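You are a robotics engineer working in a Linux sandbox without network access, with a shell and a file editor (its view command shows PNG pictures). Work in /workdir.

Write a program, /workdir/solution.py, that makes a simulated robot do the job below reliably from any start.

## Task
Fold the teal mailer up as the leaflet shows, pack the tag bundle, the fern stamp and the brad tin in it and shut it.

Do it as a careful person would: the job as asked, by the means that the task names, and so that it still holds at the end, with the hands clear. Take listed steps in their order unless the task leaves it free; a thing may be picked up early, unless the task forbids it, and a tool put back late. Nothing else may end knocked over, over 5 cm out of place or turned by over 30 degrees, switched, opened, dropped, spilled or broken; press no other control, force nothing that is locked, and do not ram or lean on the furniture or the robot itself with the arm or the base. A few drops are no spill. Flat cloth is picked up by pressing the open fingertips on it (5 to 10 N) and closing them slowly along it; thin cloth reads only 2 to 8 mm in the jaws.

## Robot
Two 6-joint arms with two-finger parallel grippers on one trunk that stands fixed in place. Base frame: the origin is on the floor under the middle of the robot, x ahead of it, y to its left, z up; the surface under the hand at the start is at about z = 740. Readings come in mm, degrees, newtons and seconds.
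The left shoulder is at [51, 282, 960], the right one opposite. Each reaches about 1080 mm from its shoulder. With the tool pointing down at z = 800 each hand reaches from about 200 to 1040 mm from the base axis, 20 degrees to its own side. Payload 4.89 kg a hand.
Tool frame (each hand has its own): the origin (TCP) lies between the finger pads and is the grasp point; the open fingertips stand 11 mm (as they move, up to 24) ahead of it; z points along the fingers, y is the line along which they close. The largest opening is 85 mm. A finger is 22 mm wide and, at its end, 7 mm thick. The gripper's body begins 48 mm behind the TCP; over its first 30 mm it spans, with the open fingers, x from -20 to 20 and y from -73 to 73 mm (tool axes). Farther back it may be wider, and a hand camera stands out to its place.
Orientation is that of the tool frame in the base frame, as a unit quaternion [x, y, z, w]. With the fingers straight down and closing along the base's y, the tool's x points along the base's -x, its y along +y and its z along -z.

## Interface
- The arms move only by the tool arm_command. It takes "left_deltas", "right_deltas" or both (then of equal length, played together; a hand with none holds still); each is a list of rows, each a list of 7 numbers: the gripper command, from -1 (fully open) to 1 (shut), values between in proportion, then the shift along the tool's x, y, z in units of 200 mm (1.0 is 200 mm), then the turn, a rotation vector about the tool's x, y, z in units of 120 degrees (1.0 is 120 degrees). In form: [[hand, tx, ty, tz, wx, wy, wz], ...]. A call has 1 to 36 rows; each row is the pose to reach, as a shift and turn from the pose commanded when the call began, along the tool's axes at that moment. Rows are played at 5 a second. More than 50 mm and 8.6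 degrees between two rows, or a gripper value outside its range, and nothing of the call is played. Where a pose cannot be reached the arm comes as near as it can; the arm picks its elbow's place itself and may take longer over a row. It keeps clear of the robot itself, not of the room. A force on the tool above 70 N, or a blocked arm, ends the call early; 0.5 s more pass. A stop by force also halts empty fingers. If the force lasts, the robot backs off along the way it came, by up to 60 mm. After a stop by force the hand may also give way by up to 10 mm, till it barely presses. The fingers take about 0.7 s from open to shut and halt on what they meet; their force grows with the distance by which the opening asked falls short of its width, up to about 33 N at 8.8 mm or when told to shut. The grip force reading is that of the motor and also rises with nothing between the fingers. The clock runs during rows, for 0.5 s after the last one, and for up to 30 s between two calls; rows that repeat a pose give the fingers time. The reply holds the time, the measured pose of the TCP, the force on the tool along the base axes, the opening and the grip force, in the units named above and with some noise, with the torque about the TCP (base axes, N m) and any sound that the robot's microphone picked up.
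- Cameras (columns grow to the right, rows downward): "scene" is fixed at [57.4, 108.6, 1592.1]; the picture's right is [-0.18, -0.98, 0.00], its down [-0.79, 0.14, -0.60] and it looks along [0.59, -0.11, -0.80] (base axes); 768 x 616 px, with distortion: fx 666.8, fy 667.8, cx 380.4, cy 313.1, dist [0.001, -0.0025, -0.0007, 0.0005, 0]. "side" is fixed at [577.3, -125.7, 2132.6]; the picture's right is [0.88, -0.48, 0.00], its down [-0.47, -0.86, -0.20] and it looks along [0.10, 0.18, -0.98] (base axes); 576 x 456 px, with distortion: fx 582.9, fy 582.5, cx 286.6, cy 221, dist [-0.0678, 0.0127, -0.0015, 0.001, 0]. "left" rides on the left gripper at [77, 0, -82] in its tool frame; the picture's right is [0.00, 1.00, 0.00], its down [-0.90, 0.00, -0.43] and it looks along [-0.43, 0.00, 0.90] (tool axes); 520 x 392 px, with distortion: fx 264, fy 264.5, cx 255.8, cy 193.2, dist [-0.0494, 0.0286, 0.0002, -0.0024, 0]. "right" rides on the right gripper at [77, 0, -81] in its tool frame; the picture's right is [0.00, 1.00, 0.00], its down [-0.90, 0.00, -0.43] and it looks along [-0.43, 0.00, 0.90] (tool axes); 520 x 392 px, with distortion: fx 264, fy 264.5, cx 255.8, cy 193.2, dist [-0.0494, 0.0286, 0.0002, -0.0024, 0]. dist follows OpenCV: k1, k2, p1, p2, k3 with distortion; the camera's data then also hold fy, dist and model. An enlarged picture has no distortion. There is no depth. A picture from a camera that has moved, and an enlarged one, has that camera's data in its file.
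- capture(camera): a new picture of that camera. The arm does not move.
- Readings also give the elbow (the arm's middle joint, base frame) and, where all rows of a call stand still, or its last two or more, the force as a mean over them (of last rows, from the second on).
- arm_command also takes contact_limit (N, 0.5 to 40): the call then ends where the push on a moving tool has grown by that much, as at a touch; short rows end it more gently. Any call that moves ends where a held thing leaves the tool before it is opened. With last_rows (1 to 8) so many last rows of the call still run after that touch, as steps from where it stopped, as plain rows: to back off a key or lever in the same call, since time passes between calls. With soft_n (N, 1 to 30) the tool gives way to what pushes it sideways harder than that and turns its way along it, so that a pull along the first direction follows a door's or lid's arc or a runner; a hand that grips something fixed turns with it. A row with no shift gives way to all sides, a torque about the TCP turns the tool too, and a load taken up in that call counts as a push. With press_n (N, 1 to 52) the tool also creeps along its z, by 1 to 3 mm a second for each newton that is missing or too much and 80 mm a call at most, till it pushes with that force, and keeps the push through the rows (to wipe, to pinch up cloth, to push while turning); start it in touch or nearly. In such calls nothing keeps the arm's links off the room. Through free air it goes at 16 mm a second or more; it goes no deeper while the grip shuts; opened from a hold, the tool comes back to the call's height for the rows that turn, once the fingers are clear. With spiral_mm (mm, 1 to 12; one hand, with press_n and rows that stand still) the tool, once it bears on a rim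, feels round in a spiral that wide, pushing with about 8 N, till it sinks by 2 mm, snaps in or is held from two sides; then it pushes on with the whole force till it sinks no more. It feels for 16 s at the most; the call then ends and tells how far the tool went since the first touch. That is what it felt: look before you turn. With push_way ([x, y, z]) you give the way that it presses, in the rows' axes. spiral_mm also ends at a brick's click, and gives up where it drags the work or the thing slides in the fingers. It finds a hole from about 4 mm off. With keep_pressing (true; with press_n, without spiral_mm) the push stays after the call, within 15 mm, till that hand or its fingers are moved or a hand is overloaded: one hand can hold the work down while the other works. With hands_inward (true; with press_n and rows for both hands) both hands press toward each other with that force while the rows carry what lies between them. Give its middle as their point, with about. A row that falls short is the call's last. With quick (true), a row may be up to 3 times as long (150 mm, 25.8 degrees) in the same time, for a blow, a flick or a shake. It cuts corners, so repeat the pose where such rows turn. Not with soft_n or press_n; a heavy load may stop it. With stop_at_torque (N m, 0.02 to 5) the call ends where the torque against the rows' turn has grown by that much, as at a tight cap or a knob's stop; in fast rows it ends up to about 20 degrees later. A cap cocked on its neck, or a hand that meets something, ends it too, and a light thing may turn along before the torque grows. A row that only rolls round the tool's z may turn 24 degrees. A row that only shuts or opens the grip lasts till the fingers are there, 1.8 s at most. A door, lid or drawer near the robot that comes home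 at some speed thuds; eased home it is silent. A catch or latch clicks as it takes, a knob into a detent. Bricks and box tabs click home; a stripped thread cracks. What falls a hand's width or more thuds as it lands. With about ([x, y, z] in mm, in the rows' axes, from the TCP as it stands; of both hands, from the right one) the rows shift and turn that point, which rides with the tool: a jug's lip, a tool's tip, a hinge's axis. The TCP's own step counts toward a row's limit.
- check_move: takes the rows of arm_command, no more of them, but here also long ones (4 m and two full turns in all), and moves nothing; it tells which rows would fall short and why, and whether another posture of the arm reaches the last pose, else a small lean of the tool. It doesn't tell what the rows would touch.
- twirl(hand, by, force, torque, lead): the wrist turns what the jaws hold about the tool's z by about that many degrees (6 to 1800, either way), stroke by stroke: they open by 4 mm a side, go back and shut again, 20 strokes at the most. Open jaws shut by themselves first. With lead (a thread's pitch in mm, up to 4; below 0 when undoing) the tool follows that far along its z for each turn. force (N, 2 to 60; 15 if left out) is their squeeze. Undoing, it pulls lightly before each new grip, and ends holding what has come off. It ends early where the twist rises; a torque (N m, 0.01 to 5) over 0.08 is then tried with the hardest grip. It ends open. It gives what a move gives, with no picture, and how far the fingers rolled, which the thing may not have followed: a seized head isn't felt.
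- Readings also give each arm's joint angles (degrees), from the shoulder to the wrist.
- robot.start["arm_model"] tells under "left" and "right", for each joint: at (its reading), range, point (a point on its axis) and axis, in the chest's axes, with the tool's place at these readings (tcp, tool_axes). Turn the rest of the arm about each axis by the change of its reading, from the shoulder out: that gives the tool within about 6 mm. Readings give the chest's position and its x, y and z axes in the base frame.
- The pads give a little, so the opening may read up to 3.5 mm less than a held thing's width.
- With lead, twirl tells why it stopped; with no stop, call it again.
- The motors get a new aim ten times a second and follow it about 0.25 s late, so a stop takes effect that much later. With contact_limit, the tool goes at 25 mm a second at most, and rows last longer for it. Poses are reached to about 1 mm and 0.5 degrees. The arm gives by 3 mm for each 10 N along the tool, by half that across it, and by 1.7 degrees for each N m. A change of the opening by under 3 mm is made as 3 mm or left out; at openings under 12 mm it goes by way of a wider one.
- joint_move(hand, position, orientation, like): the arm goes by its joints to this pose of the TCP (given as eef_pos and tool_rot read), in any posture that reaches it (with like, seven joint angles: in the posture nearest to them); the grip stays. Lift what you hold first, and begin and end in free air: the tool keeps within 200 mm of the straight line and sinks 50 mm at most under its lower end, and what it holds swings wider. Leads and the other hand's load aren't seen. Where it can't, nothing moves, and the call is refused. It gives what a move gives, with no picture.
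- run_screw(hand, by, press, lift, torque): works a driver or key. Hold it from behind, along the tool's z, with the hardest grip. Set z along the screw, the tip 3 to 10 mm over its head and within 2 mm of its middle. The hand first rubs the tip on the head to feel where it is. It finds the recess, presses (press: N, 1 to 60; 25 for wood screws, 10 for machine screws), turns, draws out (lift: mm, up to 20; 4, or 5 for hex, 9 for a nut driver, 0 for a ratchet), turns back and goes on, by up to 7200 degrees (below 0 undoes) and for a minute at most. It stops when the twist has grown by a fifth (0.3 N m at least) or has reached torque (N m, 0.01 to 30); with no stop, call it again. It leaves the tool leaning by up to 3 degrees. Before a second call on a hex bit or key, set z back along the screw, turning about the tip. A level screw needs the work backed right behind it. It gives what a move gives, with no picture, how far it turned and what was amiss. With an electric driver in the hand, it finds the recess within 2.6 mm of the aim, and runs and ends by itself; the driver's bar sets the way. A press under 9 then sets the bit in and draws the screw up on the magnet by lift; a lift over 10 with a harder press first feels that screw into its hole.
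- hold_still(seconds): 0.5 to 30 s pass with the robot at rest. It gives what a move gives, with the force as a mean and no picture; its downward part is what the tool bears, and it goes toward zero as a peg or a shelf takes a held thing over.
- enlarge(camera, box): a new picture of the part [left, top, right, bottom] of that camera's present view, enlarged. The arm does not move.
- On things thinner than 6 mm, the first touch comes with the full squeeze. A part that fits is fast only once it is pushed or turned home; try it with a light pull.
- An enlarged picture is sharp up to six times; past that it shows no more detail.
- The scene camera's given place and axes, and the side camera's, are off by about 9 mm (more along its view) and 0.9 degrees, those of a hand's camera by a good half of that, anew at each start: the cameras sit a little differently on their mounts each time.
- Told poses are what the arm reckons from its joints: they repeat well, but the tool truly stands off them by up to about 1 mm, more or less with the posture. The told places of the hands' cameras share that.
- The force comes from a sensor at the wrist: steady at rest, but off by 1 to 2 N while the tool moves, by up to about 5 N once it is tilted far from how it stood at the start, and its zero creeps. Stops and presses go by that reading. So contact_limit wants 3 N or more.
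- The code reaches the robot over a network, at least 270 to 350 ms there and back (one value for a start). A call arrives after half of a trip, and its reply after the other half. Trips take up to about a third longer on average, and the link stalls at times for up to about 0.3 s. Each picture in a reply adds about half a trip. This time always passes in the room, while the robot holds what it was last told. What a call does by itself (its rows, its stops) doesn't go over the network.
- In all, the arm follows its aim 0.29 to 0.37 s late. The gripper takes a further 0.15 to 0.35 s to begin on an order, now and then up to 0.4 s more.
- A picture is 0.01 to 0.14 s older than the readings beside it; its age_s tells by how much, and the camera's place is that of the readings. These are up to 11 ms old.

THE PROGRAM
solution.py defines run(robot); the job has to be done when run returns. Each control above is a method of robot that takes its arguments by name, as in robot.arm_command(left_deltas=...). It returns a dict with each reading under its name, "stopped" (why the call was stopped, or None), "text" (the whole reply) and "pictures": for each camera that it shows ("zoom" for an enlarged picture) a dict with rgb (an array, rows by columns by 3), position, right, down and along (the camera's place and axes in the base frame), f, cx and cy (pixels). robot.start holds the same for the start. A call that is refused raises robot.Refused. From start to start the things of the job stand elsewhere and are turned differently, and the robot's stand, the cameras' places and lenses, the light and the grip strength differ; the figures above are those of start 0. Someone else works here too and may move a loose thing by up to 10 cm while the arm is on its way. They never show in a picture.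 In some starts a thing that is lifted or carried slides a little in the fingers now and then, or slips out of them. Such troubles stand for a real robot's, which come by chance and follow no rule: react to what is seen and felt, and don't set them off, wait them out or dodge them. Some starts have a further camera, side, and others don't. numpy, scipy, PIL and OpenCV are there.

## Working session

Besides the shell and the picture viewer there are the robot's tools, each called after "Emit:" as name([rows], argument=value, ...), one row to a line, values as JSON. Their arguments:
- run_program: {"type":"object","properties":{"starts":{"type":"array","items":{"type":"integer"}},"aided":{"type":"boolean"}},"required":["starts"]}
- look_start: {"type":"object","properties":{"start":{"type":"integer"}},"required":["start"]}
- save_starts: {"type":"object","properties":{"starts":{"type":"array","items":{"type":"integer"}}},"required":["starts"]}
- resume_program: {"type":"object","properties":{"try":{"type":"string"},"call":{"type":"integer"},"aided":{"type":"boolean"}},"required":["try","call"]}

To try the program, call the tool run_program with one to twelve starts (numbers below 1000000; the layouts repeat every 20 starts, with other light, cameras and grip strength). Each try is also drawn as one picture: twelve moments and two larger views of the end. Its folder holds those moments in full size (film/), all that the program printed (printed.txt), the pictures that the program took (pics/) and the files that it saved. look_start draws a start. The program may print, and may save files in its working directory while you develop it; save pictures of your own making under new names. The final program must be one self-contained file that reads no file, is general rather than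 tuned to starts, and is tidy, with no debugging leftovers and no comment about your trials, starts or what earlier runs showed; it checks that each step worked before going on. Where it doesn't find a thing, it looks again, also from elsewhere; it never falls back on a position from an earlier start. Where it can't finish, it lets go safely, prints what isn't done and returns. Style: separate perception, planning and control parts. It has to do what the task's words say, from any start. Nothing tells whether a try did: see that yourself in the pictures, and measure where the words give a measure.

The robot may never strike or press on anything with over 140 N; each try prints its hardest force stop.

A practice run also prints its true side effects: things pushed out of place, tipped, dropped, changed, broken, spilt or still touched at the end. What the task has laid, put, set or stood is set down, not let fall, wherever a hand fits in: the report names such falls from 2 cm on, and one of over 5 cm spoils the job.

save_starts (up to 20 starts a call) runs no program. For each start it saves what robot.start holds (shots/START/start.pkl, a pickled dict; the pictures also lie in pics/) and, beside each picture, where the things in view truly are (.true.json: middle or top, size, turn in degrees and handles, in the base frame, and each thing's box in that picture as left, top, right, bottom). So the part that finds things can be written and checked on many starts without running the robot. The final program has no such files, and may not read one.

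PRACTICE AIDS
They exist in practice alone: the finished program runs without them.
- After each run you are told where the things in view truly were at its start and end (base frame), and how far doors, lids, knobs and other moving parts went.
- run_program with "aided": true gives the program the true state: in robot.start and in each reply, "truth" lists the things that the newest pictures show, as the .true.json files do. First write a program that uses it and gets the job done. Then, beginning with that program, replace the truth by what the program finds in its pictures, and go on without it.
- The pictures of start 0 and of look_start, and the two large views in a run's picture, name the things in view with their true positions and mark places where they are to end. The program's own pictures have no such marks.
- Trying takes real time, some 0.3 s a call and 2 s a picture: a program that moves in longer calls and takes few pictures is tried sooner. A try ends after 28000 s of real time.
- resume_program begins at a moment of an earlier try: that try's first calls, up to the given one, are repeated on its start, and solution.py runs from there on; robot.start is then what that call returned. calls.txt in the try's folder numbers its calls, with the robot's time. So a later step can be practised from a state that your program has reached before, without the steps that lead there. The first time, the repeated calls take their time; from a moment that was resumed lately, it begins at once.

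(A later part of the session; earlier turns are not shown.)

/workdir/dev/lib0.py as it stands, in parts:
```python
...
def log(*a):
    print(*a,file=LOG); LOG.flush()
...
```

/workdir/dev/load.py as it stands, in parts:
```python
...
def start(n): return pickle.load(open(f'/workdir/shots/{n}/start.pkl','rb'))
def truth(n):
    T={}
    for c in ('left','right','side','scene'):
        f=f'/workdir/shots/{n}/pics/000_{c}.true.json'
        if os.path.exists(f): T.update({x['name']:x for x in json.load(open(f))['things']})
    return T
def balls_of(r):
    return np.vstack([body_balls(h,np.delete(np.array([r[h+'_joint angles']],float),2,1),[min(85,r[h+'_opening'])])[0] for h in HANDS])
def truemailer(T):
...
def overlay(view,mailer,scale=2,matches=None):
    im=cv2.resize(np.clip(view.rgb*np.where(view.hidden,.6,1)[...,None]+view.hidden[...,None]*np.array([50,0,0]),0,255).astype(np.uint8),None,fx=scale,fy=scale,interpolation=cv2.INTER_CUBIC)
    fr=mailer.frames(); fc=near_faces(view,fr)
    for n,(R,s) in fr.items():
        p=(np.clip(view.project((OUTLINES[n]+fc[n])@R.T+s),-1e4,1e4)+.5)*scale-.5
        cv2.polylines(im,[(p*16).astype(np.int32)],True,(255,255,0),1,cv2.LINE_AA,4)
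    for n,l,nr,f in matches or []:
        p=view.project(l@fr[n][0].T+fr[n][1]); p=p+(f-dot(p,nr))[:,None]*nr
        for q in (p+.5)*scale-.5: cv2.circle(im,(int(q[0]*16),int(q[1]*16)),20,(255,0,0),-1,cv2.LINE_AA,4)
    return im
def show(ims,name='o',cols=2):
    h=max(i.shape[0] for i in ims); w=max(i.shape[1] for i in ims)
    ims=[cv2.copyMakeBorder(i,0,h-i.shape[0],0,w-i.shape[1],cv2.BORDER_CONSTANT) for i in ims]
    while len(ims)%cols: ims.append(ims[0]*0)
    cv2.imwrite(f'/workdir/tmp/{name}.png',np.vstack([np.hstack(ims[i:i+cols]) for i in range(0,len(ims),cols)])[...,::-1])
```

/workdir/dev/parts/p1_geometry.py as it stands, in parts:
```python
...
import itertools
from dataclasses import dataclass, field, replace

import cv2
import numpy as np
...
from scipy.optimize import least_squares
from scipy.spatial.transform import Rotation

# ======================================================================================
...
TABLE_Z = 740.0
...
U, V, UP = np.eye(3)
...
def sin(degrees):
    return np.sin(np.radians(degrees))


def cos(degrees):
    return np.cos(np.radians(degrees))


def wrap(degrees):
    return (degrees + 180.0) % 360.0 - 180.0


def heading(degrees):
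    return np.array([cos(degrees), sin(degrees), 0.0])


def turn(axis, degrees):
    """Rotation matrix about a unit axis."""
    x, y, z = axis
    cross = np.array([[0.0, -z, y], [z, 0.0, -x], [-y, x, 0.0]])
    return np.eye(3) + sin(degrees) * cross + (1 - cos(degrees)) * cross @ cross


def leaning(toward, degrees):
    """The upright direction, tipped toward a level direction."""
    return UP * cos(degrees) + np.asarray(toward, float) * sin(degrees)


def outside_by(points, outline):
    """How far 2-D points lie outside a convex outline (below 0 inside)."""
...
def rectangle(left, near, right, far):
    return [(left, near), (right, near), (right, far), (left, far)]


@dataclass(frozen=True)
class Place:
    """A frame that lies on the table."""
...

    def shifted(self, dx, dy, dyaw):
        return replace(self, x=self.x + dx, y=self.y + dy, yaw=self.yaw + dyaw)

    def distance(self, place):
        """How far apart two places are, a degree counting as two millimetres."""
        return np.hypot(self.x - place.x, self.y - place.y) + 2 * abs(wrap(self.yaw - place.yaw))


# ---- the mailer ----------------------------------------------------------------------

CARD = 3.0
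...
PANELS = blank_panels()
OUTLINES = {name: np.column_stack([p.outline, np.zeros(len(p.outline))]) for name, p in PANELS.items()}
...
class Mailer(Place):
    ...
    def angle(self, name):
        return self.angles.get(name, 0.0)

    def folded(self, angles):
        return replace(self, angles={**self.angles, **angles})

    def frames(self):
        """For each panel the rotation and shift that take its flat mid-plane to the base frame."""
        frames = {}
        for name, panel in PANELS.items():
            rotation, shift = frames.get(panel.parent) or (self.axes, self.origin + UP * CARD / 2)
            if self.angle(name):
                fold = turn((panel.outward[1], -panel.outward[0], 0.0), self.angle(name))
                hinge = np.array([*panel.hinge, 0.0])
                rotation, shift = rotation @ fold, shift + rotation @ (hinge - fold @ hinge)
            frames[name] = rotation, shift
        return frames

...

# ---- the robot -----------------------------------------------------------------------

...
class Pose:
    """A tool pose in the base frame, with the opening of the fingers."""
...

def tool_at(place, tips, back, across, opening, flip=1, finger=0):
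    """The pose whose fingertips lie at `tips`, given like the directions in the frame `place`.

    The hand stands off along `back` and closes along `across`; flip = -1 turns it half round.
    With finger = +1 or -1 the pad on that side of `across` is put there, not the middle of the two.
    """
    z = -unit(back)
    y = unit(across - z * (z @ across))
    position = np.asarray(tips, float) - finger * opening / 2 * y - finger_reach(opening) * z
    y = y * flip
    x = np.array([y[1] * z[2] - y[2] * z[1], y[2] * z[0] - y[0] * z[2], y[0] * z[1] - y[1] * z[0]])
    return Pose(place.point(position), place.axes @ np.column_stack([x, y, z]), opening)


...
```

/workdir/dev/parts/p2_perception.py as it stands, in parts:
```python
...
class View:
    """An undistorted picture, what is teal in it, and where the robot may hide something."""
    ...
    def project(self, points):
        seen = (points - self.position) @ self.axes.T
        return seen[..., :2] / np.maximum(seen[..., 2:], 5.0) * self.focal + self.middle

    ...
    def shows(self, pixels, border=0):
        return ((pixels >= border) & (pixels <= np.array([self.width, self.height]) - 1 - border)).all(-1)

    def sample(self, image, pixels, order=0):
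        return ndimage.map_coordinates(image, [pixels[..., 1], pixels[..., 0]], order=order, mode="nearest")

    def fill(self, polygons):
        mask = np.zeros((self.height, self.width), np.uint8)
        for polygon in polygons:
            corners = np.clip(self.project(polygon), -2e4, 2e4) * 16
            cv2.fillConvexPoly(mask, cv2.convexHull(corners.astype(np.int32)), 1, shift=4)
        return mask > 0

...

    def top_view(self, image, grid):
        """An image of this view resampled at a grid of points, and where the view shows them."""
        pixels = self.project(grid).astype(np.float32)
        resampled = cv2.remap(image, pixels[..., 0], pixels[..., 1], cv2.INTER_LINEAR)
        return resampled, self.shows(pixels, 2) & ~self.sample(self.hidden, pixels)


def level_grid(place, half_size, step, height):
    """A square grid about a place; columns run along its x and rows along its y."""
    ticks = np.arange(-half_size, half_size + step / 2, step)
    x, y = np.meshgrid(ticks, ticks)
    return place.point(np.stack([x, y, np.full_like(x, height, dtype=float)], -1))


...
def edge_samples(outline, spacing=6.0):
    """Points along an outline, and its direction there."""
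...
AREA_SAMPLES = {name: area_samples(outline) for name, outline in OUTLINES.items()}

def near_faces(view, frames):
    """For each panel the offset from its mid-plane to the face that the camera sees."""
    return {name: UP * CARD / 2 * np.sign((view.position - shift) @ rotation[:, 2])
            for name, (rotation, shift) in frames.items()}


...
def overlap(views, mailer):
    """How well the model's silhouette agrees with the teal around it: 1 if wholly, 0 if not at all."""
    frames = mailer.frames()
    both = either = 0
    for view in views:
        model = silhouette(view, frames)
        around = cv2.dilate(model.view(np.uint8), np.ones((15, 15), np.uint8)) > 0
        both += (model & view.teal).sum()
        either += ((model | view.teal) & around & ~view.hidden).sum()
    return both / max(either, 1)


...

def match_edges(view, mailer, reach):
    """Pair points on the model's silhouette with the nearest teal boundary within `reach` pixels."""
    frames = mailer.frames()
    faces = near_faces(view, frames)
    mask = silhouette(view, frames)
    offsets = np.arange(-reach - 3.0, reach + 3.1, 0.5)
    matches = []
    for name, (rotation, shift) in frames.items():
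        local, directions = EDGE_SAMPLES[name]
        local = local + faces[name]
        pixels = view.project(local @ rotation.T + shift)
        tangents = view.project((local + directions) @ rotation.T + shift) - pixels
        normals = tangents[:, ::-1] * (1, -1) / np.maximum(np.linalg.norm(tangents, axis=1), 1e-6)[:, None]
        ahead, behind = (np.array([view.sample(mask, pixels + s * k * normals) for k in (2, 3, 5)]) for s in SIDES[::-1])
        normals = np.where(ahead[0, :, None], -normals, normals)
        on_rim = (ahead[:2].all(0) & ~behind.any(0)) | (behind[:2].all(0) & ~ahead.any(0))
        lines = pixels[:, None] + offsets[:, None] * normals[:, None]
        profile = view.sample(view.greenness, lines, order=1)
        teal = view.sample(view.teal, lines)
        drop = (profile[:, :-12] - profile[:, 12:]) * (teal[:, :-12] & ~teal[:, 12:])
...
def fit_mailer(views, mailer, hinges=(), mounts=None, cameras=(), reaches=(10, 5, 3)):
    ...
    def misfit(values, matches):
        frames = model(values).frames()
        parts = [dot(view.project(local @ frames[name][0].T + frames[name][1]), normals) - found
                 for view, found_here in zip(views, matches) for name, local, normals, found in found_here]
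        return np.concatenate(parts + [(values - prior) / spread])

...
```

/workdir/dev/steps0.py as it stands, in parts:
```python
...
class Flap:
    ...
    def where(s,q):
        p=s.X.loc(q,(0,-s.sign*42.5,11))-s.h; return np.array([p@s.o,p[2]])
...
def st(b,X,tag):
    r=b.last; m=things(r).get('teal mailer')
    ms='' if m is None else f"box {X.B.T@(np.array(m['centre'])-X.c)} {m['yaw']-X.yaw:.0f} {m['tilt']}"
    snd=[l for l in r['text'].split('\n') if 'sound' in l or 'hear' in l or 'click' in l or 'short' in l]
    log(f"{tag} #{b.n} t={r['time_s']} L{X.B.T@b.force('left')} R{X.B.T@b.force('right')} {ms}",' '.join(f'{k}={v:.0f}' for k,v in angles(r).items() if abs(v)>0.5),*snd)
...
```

View /workdir/tmp/o.png

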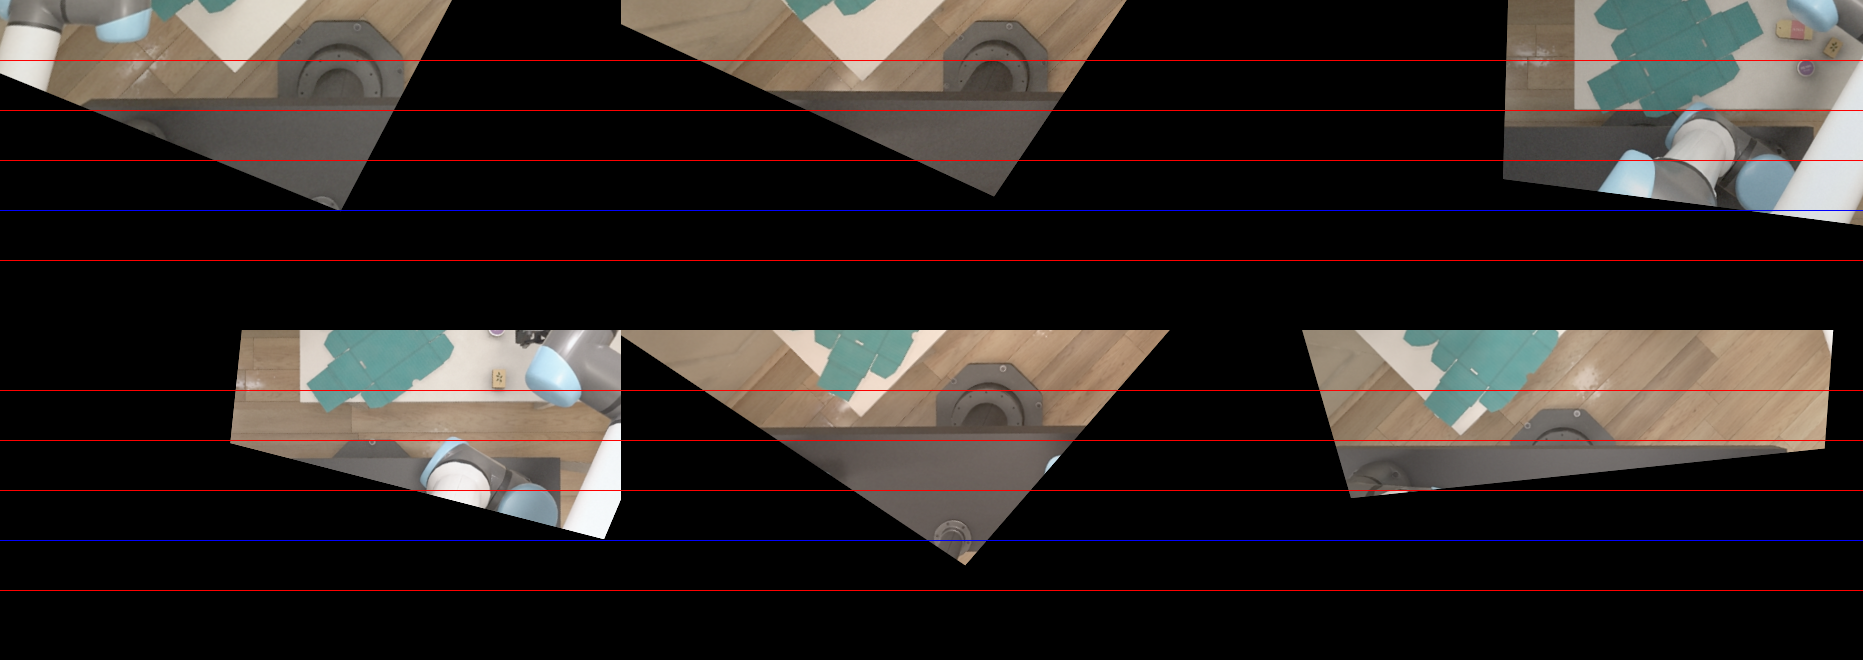

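```bash
cd /workdir; cat > tmp/t9.py <<'E'
exec(open('/workdir/dev/load.py').read())
TB=pickle.load(open('/workdir/tmp/tables.pkl','rb'))
ims=[];st={}
for n in range(20):
    s=start(n); B=balls_of(s); T=truth(n); t=Place(*TB[n][0])
    for c in ('scene','side','left','right'):
        v=View(c,s['pictures'][c],B,TB[n][1])
        for k in ('tag bundle','fern stamp','brad tin'):
            if k not in T: continue
            P=Place(*T[k]['centre'][:2],T[k]['yaw']); g=level_grid(P,60,1,16); im,ok=v.top_view(v.rgb,g)
            if ok.all():
                w=np.median(np.concatenate([im[:8].reshape(-1,3),im[-8:].reshape(-1,3)]),0); q=im/w
                if c in('left','right') or (n<3 and c=='scene'): ims.append(cv2.resize(np.clip(q*215,0,255).astype(np.uint8),None,fx=1.5,fy=1.5))
                pts={'tag bundle':{'yel':(-30,0),'yel2':(32,0),'pink':(0,12)},'fern stamp':{'wood':(-16,10),'wood2':(16,-10)},'brad tin':{'purple':(0,10)}}[k]
                for nm,(x,y) in pts.items():
                    p=np.median(q[57+y:63+y,57+x:63+x].reshape(-1,3),0); st.setdefault(nm,[]).append([p[0]/p[1],p[2]/p[1],p[1]])
for k,a in st.items(): print(k,len(a),np.percentile(a,[10,50,90],axis=0).T.round(2).tolist())
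show(ims[:40],cols=10)
E
python3 tmp/t9.py
```

```text
yel 42 [[1.08, 1.1, 1.11], [0.74, 0.75, 0.76], [0.87, 0.92, 0.96]]
yel2 42 [[1.09, 1.11, 1.13], [0.74, 0.75, 0.77], [0.9, 0.91, 0.94]]
pink 42 [[1.55, 1.58, 1.62], [1.04, 1.05, 1.07], [0.59, 0.62, 0.64]]
wood 42 [[1.09, 1.15, 1.16], [0.73, 0.75, 0.8], [0.85, 0.88, 1.0]]
wood2 42 [[1.06, 1.14, 1.17], [0.73, 0.76, 0.82], [0.83, 0.89, 1.0]]
purple 47 [[1.27, 1.3, 1.33], [1.41, 1.5, 1.54], [0.47, 0.5, 0.55]]
```

View /workdir/tmp/o.png

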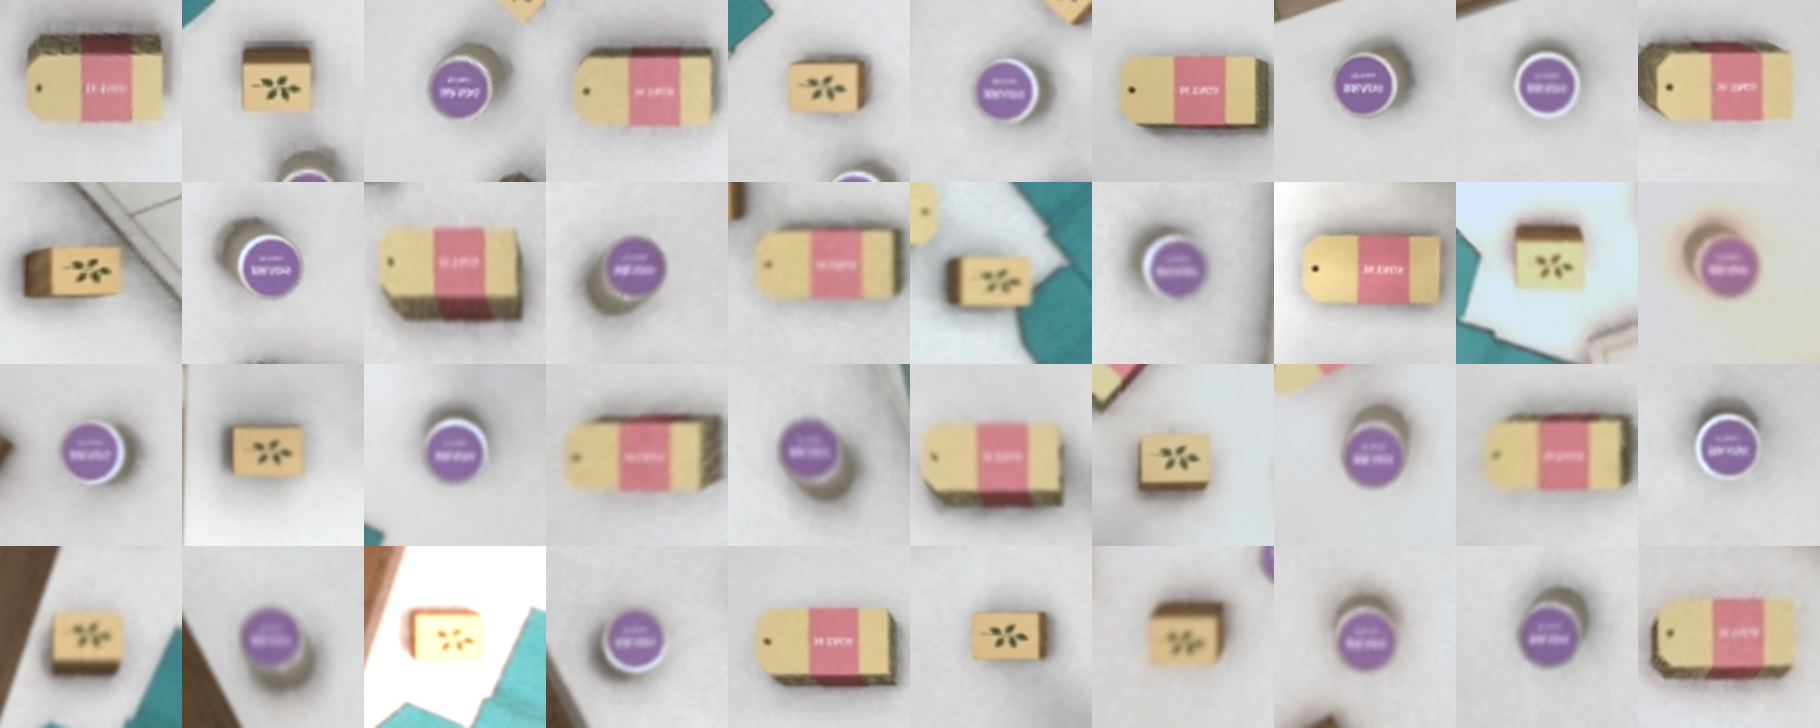

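```bash
cd /workdir/dev; cp -r parts parts_old; python3 - <<'E'
s=open('parts/p1_geometry.py').read()
s=s.replace("from dataclasses import dataclass, field, replace\n","from dataclasses import dataclass, field, replace\nfrom functools import cached_property\n")
s=s.replace("from scipy.spatial.transform import Rotation\n","from scipy.sparse.csgraph import dijkstra\nfrom scipy.spatial.distance import cdist\nfrom scipy.spatial.transform import Rotation\n")
a=s.index("@dataclass(frozen=True)\nclass Place:"); b=s.index("    def shifted(self")
s=s[:a]+'''class Frame:
    """Axes (as columns) and an origin, both in the base frame."""

    def __init__(self, axes, origin):
        self.axes, self.origin = axes, origin

    def point(self, local):
        return self.origin + np.asarray(local, float) @ self.axes.T

    def vector(self, local):
        return np.asarray(local, float) @ self.axes.T

    def local(self, point):
        return (np.asarray(point, float) - self.origin) @ self.axes


@dataclass(frozen=True)
class Place(Frame):
    """A frame that lies on the table."""
    x: float
    y: float
    yaw: float

    @cached_property
    def axes(self):
        return turn(UP, self.yaw)

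    @cached_property
    def origin(self):
        return np.array([self.x, self.y, TABLE_Z])

    def at(self, place):
        return replace(self, x=place.x, y=place.y, yaw=place.yaw)

    def place(self, x, y, yaw):
        """The place that has these coordinates in this frame."""
        return Place(*self.point((x, y, 0))[:2], wrap(self.yaw + yaw))

'''+s[s.index("    def distance(self, place)"):]
a=s.index("    def frames(self):"); b=s.index("# ---- the robot")
s=s[:a]+'''    @cached_property
    def panels(self):
        """For each panel the frame in which its mid-plane has the coordinates of the flat blank."""
        frames = {None: Frame(self.axes, self.origin + UP * CARD / 2)}
        for name, panel in PANELS.items():
            frames[name] = parent = frames[panel.parent]
            if self.angle(name):
                fold = turn((panel.outward[1], -panel.outward[0], 0.0), self.angle(name))
                hinge = np.array([*panel.hinge, 0.0])
                frames[name] = Frame(parent.axes @ fold, parent.point(hinge - fold @ hinge))
        del frames[None]
        return frames

    def corners(self):
        return np.vstack([frame.point(OUTLINES[name]) for name, frame in self.panels.items()])

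    def clearance(self, balls):
        """How far each ball is from the panels that stand up from the table."""
        gap = np.full(balls.shape[:-1], np.inf)
        for name, frame in self.panels.items():
            if frame.point(OUTLINES[name])[:, 2].max() > TABLE_Z + 10:
                local = frame.local(balls[..., :3])
                nearest = np.clip(local, OUTLINES[name].min(0), OUTLINES[name].max(0))
                gap = np.minimum(gap, np.linalg.norm(local - nearest, axis=-1) - CARD / 2 - balls[..., 3])
        return gap


# ---- the things to pack, and the room ------------------------------------------------

@dataclass(frozen=True)
class Item:
    """A thing to pack: its size, the coloured patches of its top, and where it goes in the mailer."""
    size: tuple
    patches: list
    spot: tuple
    lean: float
    round: bool = False

    @property
    def outline(self):
        return rectangle(-self.size[0] / 2, -self.size[1] / 2, self.size[0] / 2, self.size[1] / 2)


ITEMS = {
    "tag bundle": Item((90, 44, 16), [("buff", [(-45, -12), (-34, -22), (-7, -22), (-7, 22), (-34, 22), (-45, 12)]),
                                      ("pink", rectangle(-7, -22, 27, 22)), ("buff", rectangle(27, -22, 45, 22))],
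                       spot=(14, 2.5, 90), lean=12),
    "fern stamp": Item((46, 32, 17), [("buff", rectangle(-23, -16, 23, 16))], spot=(-14, 27, 0), lean=22),
    "brad tin": Item((44, 44, 16), [("purple", [19.5 * heading(a)[:2] for a in range(0, 360, 20)])],
                     spot=(-14, -17, 0), lean=3, round=True),
}

TABLE_OUTLINE = rectangle(-435, -265, 435, 265)
LEAFLET_SIZE, LEAFLET_SLOPE = (420, 305), 60


def solid(frame, faces):
    """A convex body, from the outward normal and the offset of each of its faces in a frame."""
    normals = frame.vector([normal for normal, _ in faces])
    return normals, np.array([offset for _, offset in faces]) + normals @ frame.origin


def block(frame, half_x, half_y, top):
    return solid(frame, [(U, half_x), (-U, half_x), (V, half_y), (-V, half_y), (UP, top)])


@dataclass(frozen=True)
class Scene:
    """What is known of the room. The table's y points to the wall behind it, the leaflet's y to its back."""
    table: Place = None
    leaflet: Place = None
    mailer: Mailer = None
    items: dict = field(default_factory=dict)

    @cached_property
    def solids(self):
        solids = [block(Place(0, 0, 0), 160, 520, 65)]
        solids += [block(place, ITEMS[name].size[0] / 2, ITEMS[name].size[1] / 2, ITEMS[name].size[2])
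                   for name, place in self.items.items()]
        if self.table:
            right, back = TABLE_OUTLINE[2]
            wall, door = solid(self.table, [(-V, -back)]), solid(self.table, [(-V, 60 - back), (U, -right - 300)])
            bench = solid(self.table, [(-U, -right - 80), (UP, 260)])
            leaflet = solid(self.leaflet, [(U, LEAFLET_SIZE[0] / 2), (-U, LEAFLET_SIZE[0] / 2), (-V, 0),
                                           (leaning(-V, LEAFLET_SLOPE), 0), (UP, LEAFLET_SIZE[1] * sin(LEAFLET_SLOPE))])
            solids += [wall, door, bench, leaflet]
        return solids

    def clearance(self, balls):
        """How far each ball is from the furniture and the loose items."""
        gaps = [(balls[..., :3] @ normals.T - offsets).max(-1) for normals, offsets in self.solids]
        return np.min(gaps, axis=0) - balls[..., 3]

    def on_table(self, points):
        """How far points lie within the table's edges."""
        return -outside_by(self.table.local(points)[..., :2], TABLE_OUTLINE)

    def without(self, names):
        return replace(self, items={name: place for name, place in self.items.items() if name not in names})


'''+s[b:]
s=s.replace("def tool_at(place, tips, back, across, opening, flip=1, finger=0):","def tool_at(frame, tips, back, across, opening, flip=1, finger=0):").replace("in the frame `place`","in `frame`").replace("Pose(place.point(position), place.axes @","Pose(frame.point(position), frame.axes @")
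open('parts/p1_geometry.py','w').write(s)

s=open('parts/p2_perception.py').read()
a=s.index("    def top_view(self"); b=s.index("# ---- the mailer")
s=s[:a]+'''    def read(self, image, points, outside=0.0):
        """The values of an image of this view where it shows a 2-D array of points."""
        pixels = self.project(points).astype(np.float32)
        return cv2.remap(image.astype(np.float32, copy=False), pixels[..., 0], pixels[..., 1], cv2.INTER_LINEAR,
                         borderValue=outside)

    def vote(self, mask):
        """+1 where a mask holds, -1 where it does not, 0 where the robot may be in the way."""
        return np.where(self.hidden, 0, np.where(mask, 1, -1)).astype(np.float32)


def level_grid(x, y, half_size, step):
    """Points on the table's plane in a square about (x, y)."""
    ticks = np.arange(-half_size, half_size + step / 2, step)
    return np.array([(x + dx, y + dy, TABLE_Z) for dx in ticks for dy in ticks])


def search(score, place, half_size, half_turn, steps):
    """The best place within a window and its score, on ever finer grids of (mm, degrees).

    score(origins, axes) rates a set of places that are turned alike.
    """
    for step, turn_step in steps:
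        origins = level_grid(place.x, place.y, half_size, step)
        yaws = place.yaw + np.arange(-half_turn, half_turn + turn_step / 2, turn_step)
        scores = np.array([score(origins, turn(UP, yaw)) for yaw in yaws])
        row, column = np.unravel_index(scores.argmax(), scores.shape)
        place = place.at(Place(*origins[column, :2], wrap(yaws[row])))
        half_size, half_turn = 1.5 * step, min(half_turn, turn_step)
    return place, scores.max()


def template_score(evidence):
    """A score for `search` from (view, image, points of the template, their weights)."""
    def score(origins, axes):
        return sum(view.read(image, origins[:, None] + points @ axes.T) @ weights
                   for view, image, points, weights in evidence)
    return score


'''+s[b:]
a=s.index("def near_faces"); b=s.index("def match_edges")
s=s[:a]+'''def near_faces(view, mailer):
    """For each panel the offset from its mid-plane to the face that the camera sees."""
    return {name: UP * CARD / 2 * np.sign(frame.local(view.position)[2]) for name, frame in mailer.panels.items()}


def silhouette(view, mailer):
    faces = near_faces(view, mailer)
    return view.fill(frame.point(OUTLINES[name] + faces[name]) for name, frame in mailer.panels.items())


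def overlap(views, mailer):
    """How well the model's silhouette agrees with the teal around it: 1 if wholly, 0 if not at all."""
    both = either = 0
    for view in views:
        model = silhouette(view, mailer)
        around = cv2.dilate(model.view(np.uint8), np.ones((15, 15), np.uint8)) > 0
        both += (model & view.teal).sum()
        either += ((model | view.teal) & around & ~view.hidden).sum()
    return both / max(either, 1)


def search_mailer(views, mailer, half_size, half_turn):
    """The place within a window at which most of the model falls on teal."""
    shape = mailer.local(np.vstack([frame.point(AREA_SAMPLES[name]) for name, frame in mailer.panels.items()]))
    shape = shape[::max(1, len(shape) // 120)]
    score = template_score([(view, view.vote(view.teal), shape, np.ones(len(shape))) for view in views])
    return search(score, mailer, half_size, half_turn, [(16, 6), (4, 1.5)])[0]


def search_angle(views, mailer, name, angles):
    """The mailer with a hinge at the one of `angles` that brings most teal and least else into its silhouette."""
    votes = [view.vote(view.teal) for view in views]
    angles = sorted(angles, key=lambda angle: abs(angle - mailer.angle(name)))
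    return max((mailer.folded({name: angle}) for angle in angles),
               key=lambda model: sum(vote[silhouette(view, model)].sum() for view, vote in zip(views, votes)))


'''+s[b:]
s=s.replace('''    frames = mailer.frames()
    faces = near_faces(view, frames)
    mask = silhouette(view, frames)
''','''    faces = near_faces(view, mailer)
    mask = silhouette(view, mailer)
''').replace("for name, (rotation, shift) in frames.items():\n        local, directions","for name, frame in mailer.panels.items():\n        local, directions")
s=s.replace("view.project(local @ rotation.T + shift)","view.project(frame.point(local))").replace("view.project((local + directions) @ rotation.T + shift)","view.project(frame.point(local + directions))")
s=s.replace("frames = model(values).frames()","frames = model(values).panels").replace("view.project(local @ frames[name][0].T + frames[name][1])","view.project(frames[name].point(local))")
s=s.rstrip()+'''


# ---- the room and the items ----------------------------------------------------------

def find_table(views, near, half_size, half_turn):
    """The table's top, which is bluer than the floor, the wall and the bench around it."""
    rim, directions = edge_samples(np.column_stack([TABLE_OUTLINE, np.zeros(4)]), 45)
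    blues = [np.where(view.hidden | view.teal, np.nan, np.log(view.rgb[..., 2] + 10)) for view in views]

    def contrast(gap):
        def score(origins, axes):
            inner, outer = (origins[:, None] + (rim + s * gap * np.cross(UP, directions)) @ axes.T for s in (1, -1))
            steps = [view.read(blue, inner, np.nan) - view.read(blue, outer, np.nan) for view, blue in zip(views, blues)]
            return np.nansum(np.clip(steps, -0.1, 0.4), axis=(0, 2))
        return score

    table = search(contrast(14), near, half_size, half_turn, [(16, 2)])[0]
    table = search(contrast(4), table, 24, 2, [(4, 0.5)])[0]
    return table if table.local(np.zeros(3))[1] < 0 else table.place(0, 0, 180)


def find_leaflet(views, table):
    """The middle of the leaflet's foot, from its three rows of three green drawings on bare paper."""
    drawn = [(a + da, b + db) for a in (-135, 0, 135) for b in (54, 138, 222) for da in (-18, 18) for db in (-12, 12)]
    bare = [(a, b) for a in (-198, -70, 70, 198) for b in (30, 75, 120, 160, 250)]
    bare += [(a, b) for a in (-160, -110, -25, 25, 110, 160) for b in (4, 285)]
    points = np.array([(a, b * cos(LEAFLET_SLOPE), b * sin(LEAFLET_SLOPE)) for a, b in drawn + bare])
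    weights = np.array([1.0] * len(drawn) + [-1.0] * len(bare))
    score = template_score([(view, view.vote(view.greenness > 0), points, weights) for view in views])
    return search(score, table, 350, 40, [(12, 4), (3, 1)])[0]


def colour_masks(view, table):
    """Where a view shows the colours of the items' tops, with the table's colour taken as white."""
    ground = level_grid(table.x, table.y, 500, 10)
    pixels = view.project(ground[outside_by(table.local(ground)[:, :2], TABLE_OUTLINE) < -10])
    pixels = pixels[view.shows(pixels) & ~view.sample(view.hidden | view.teal, pixels)].astype(int)
    if len(pixels) < 20:
        return dict.fromkeys(("buff", "pink", "purple"), np.zeros(view.teal.shape, np.float32))
    colours = view.rgb[pixels[:, 1], pixels[:, 0]]
    white = np.median(colours[colours[:, 2] >= np.median(colours[:, 2])], axis=0)
    red, green, blue = cv2.split(cv2.GaussianBlur(view.rgb / white.astype(np.float32), (0, 0), 0.7))
    masks = {"buff": (blue < 0.87 * green) & (red > 0.95 * green) & (red < 1.33 * green) & (green > 0.5),
             "pink": (red > 1.33 * green) & (blue > 0.85 * green) & (blue < 1.25 * green) & (green > 0.33),
             "purple": (blue > 1.22 * green) & (red > 1.1 * green) & (green > 0.2)}
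    return {colour: mask.astype(np.float32) for colour, mask in masks.items()}


def item_template(item, spacing, height):
    """For each patch its colour, points on and around it, and weights that sum to 1 over all patches."""
    patches = []
    for colour, outline in item.patches:
        low, high = np.min(outline, axis=0) - 6, np.max(outline, axis=0) + 6
        counts = np.round((high - low) / spacing).astype(int)
        points = low + (np.indices(counts).reshape(2, -1).T + 0.5) / counts * (high - low)
        patches.append((colour, np.column_stack([points, np.full(len(points), height + item.size[2])]),
                        np.clip(-outside_by(points, outline) * 2 / spacing, -1, 1)))
    total = sum(weights[weights > 0].sum() for _, _, weights in patches)
    return [(colour, points, weights / total) for colour, points, weights in patches]


def find_item(views, scene, name, near, half_size, height=0.0):
    """An item's place within a window, or None. `height` is that of what it lies on."""
    item = ITEMS[name]
    masks = [colour_masks(view, scene.table) for view in views]

    def score(spacing):
        template = item_template(item, spacing, height)
        match = template_score([(view, mask[colour], points, weights)
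                                for view, mask in zip(views, masks) for colour, points, weights in template])

        def allowed_match(origins, axes):
            allowed = scene.on_table(origins) > -10
            for other_name, place in scene.without([name]).items.items():
                allowed &= outside_by(place.local(origins)[:, :2], ITEMS[other_name].outline) > 8
            scores = np.full(len(origins), -1.0)
            if allowed.any():
                scores[allowed] = match(origins[allowed], axes)
            return scores
        return allowed_match

    half_turn = 0 if item.round else 180
    place = search(score(7), near, half_size, half_turn, [(6, 15)])[0]
    place, likeness = search(score(2.5), place, 6, half_turn / 15, [(2, 4), (0.5, 1)])
    return place if likeness > 0.45 else None


'''
open('parts/p2_perception.py','w').write(s)

s=open('load.py').read()
s=s.replace("fr=mailer.frames(); fc=near_faces(view,fr)\n    for n,(R,s) in fr.items():","fr=mailer.panels; fc=near_faces(view,mailer)\n    for n,F in fr.items():").replace("(OUTLINES[n]+fc[n])@R.T+s","F.point(OUTLINES[n]+fc[n])").replace("l@fr[n][0].T+fr[n][1]","fr[n].point(l)")
s+='''
def topview(view,place,half,step,z=0):
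    t=np.arange(-half,half+step/2,step); x,y=np.meshgrid(t,t[::-1])
    return np.ascontiguousarray(np.clip(view.read(view.rgb,place.point(np.stack([x,y,x*0+z],-1))),0,255).astype(np.uint8))
'''
open('load.py','w').write(s)
E
cd /workdir; cat > tmp/t10.py <<'E'
exec(open('/workdir/dev/load.py').read())
TB=pickle.load(open('/workdir/tmp/tables.pkl','rb')); out={}
for n in range(20):
    s=start(n); T=truth(n); M=truemailer(T); B=balls_of(s); mounts=TB[n][1]; t0=time.time()
    vs=[View(c,s['pictures'][c],B,mounts) for c in ('scene','left','right','side')]
    t=Place(*TB[n][0]); t2=find_table(vs[:3],Place(M.x,M.y,-90),400,90); t1=time.time()
    L=find_leaflet(vs,t); L2=find_leaflet(vs[:3],t); sc=Scene(t,L,M); t3=time.time(); e=[]
    for k in ITEMS:
        p=find_item(vs,sc,k,t,440)
        if p: sc=replace(sc,items={**sc.items,k:p})
        e.append(None if p is None else (round(np.hypot(p.x-T[k]['centre'][0],p.y-T[k]['centre'][1])),round(wrap(2*(p.yaw-T[k]['yaw']))/2) if k!='brad tin' else 0) if k in T else '?')
    out[n]=dict(table=TB[n][0],leaflet=(L.x,L.y,L.yaw),mailer=(M.x,M.y,M.yaw),items={k:(*T[k]['centre'][:2],T[k]['yaw']) if k in T else (sc.items[k].x,sc.items[k].y,sc.items[k].yaw) for k in ITEMS if k in T or k in sc.items})
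    print(n,'table3',round(t.distance(t2)),'leaflet',t.local(L.origin)[:2],L.yaw-t.yaw,round(L.distance(L2)),e,round(t1-t0),round(t3-t1),round(time.time()-t3),flush=True)
pickle.dump(out,open('/workdir/tmp/scenes.pkl','wb'))
E
python3 tmp/t10.py
```

```text
0 table3 1 leaflet [205.77  37.48] 2.0 3 [(2, 1), (5, 0), (3, 0)] 3 1 11
1 table3 6 leaflet [211.52  71.15] 0.0 4 [(3, 0), (4, 2), (4, 0)] 3 1 11
2 table3 4 leaflet [210.01  67.18] 0.0 9 [(6, -1), (6, -2), (4, 0)] 3 1 12
3 table3 3 leaflet [182.   7.] -10.0 5 [(7, 0), (8, 1), (5, 0)] 3 1 12
4 table3 0 leaflet [218.  55.] 1.0 0 [(4, 1), (5, 1), (5, 0)] 3 1 12
5 table3 2 leaflet [220.44 -21.72] 3.0 9 [(7, 0), (6, 0), (3, 0)] 3 1 13
6 table3 4 leaflet [214.25  58.69] 0.0 571 [(3, 0), (4, 1), (2, 0)] 3 1 13
7 table3 1 leaflet [203.55  62.23] -3.0 16 [(2, 0), (4, 0), (1, 0)] 3 1 14
8 table3 1 leaflet [201.53  71.42] 0.0 11 [(4, 0), (1, -1), (2, 0)] 3 1 13
9 table3 2 leaflet [210.01  67.18] -2.0 6 [(8, 0), (6, 0), (6, 0)] 3 1 13
10 table3 2 leaflet [208.95  62.35] 2.0 11 [(7, 0), (6, 0), (3, 0)] 3 1 13
11 table3 0 leaflet [207.31  66.87] 0.0 0 [(5, 0), (6, 0), (6, 0)] 3 1 13
12 table3 2 leaflet [207.89  26.87] 8.0 8 [(2, 0), (6, 0), (4, 0)] 3 1 13
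13 table3 1 leaflet [190.92  65.05] 2.0 14 [(19, 0), (4, 1), (2, 0)] 3 1 14
14 table3 1 leaflet [210.4   44.13] 7.0 0 [(5, 0), (3, 0), (3, 0)] 3 1 14
15 table3 2 leaflet [207.89  60.81] -1.0 7 [(4, -1), (3, 0), (4, 0)] 3 1 13
16 table3 2 leaflet [188.8  79.9] 0.0 11 [(3, 1), (4, 1), (2, 0)] 3 1 12
17 table3 3 leaflet [188.  55.] -2.0 0 [(3, 0), (2, 0), (2, 0)] 3 1 13
18 table3 0 leaflet [197.28  16.26] -5.0 10 [(5, 1), (4, -2), (3, 0)] 3 1 12
19 table3 3 leaflet [190.92  60.81] 0.0 7 [(1, 0), (3, 0), (3, 0)] 3 1 12
```

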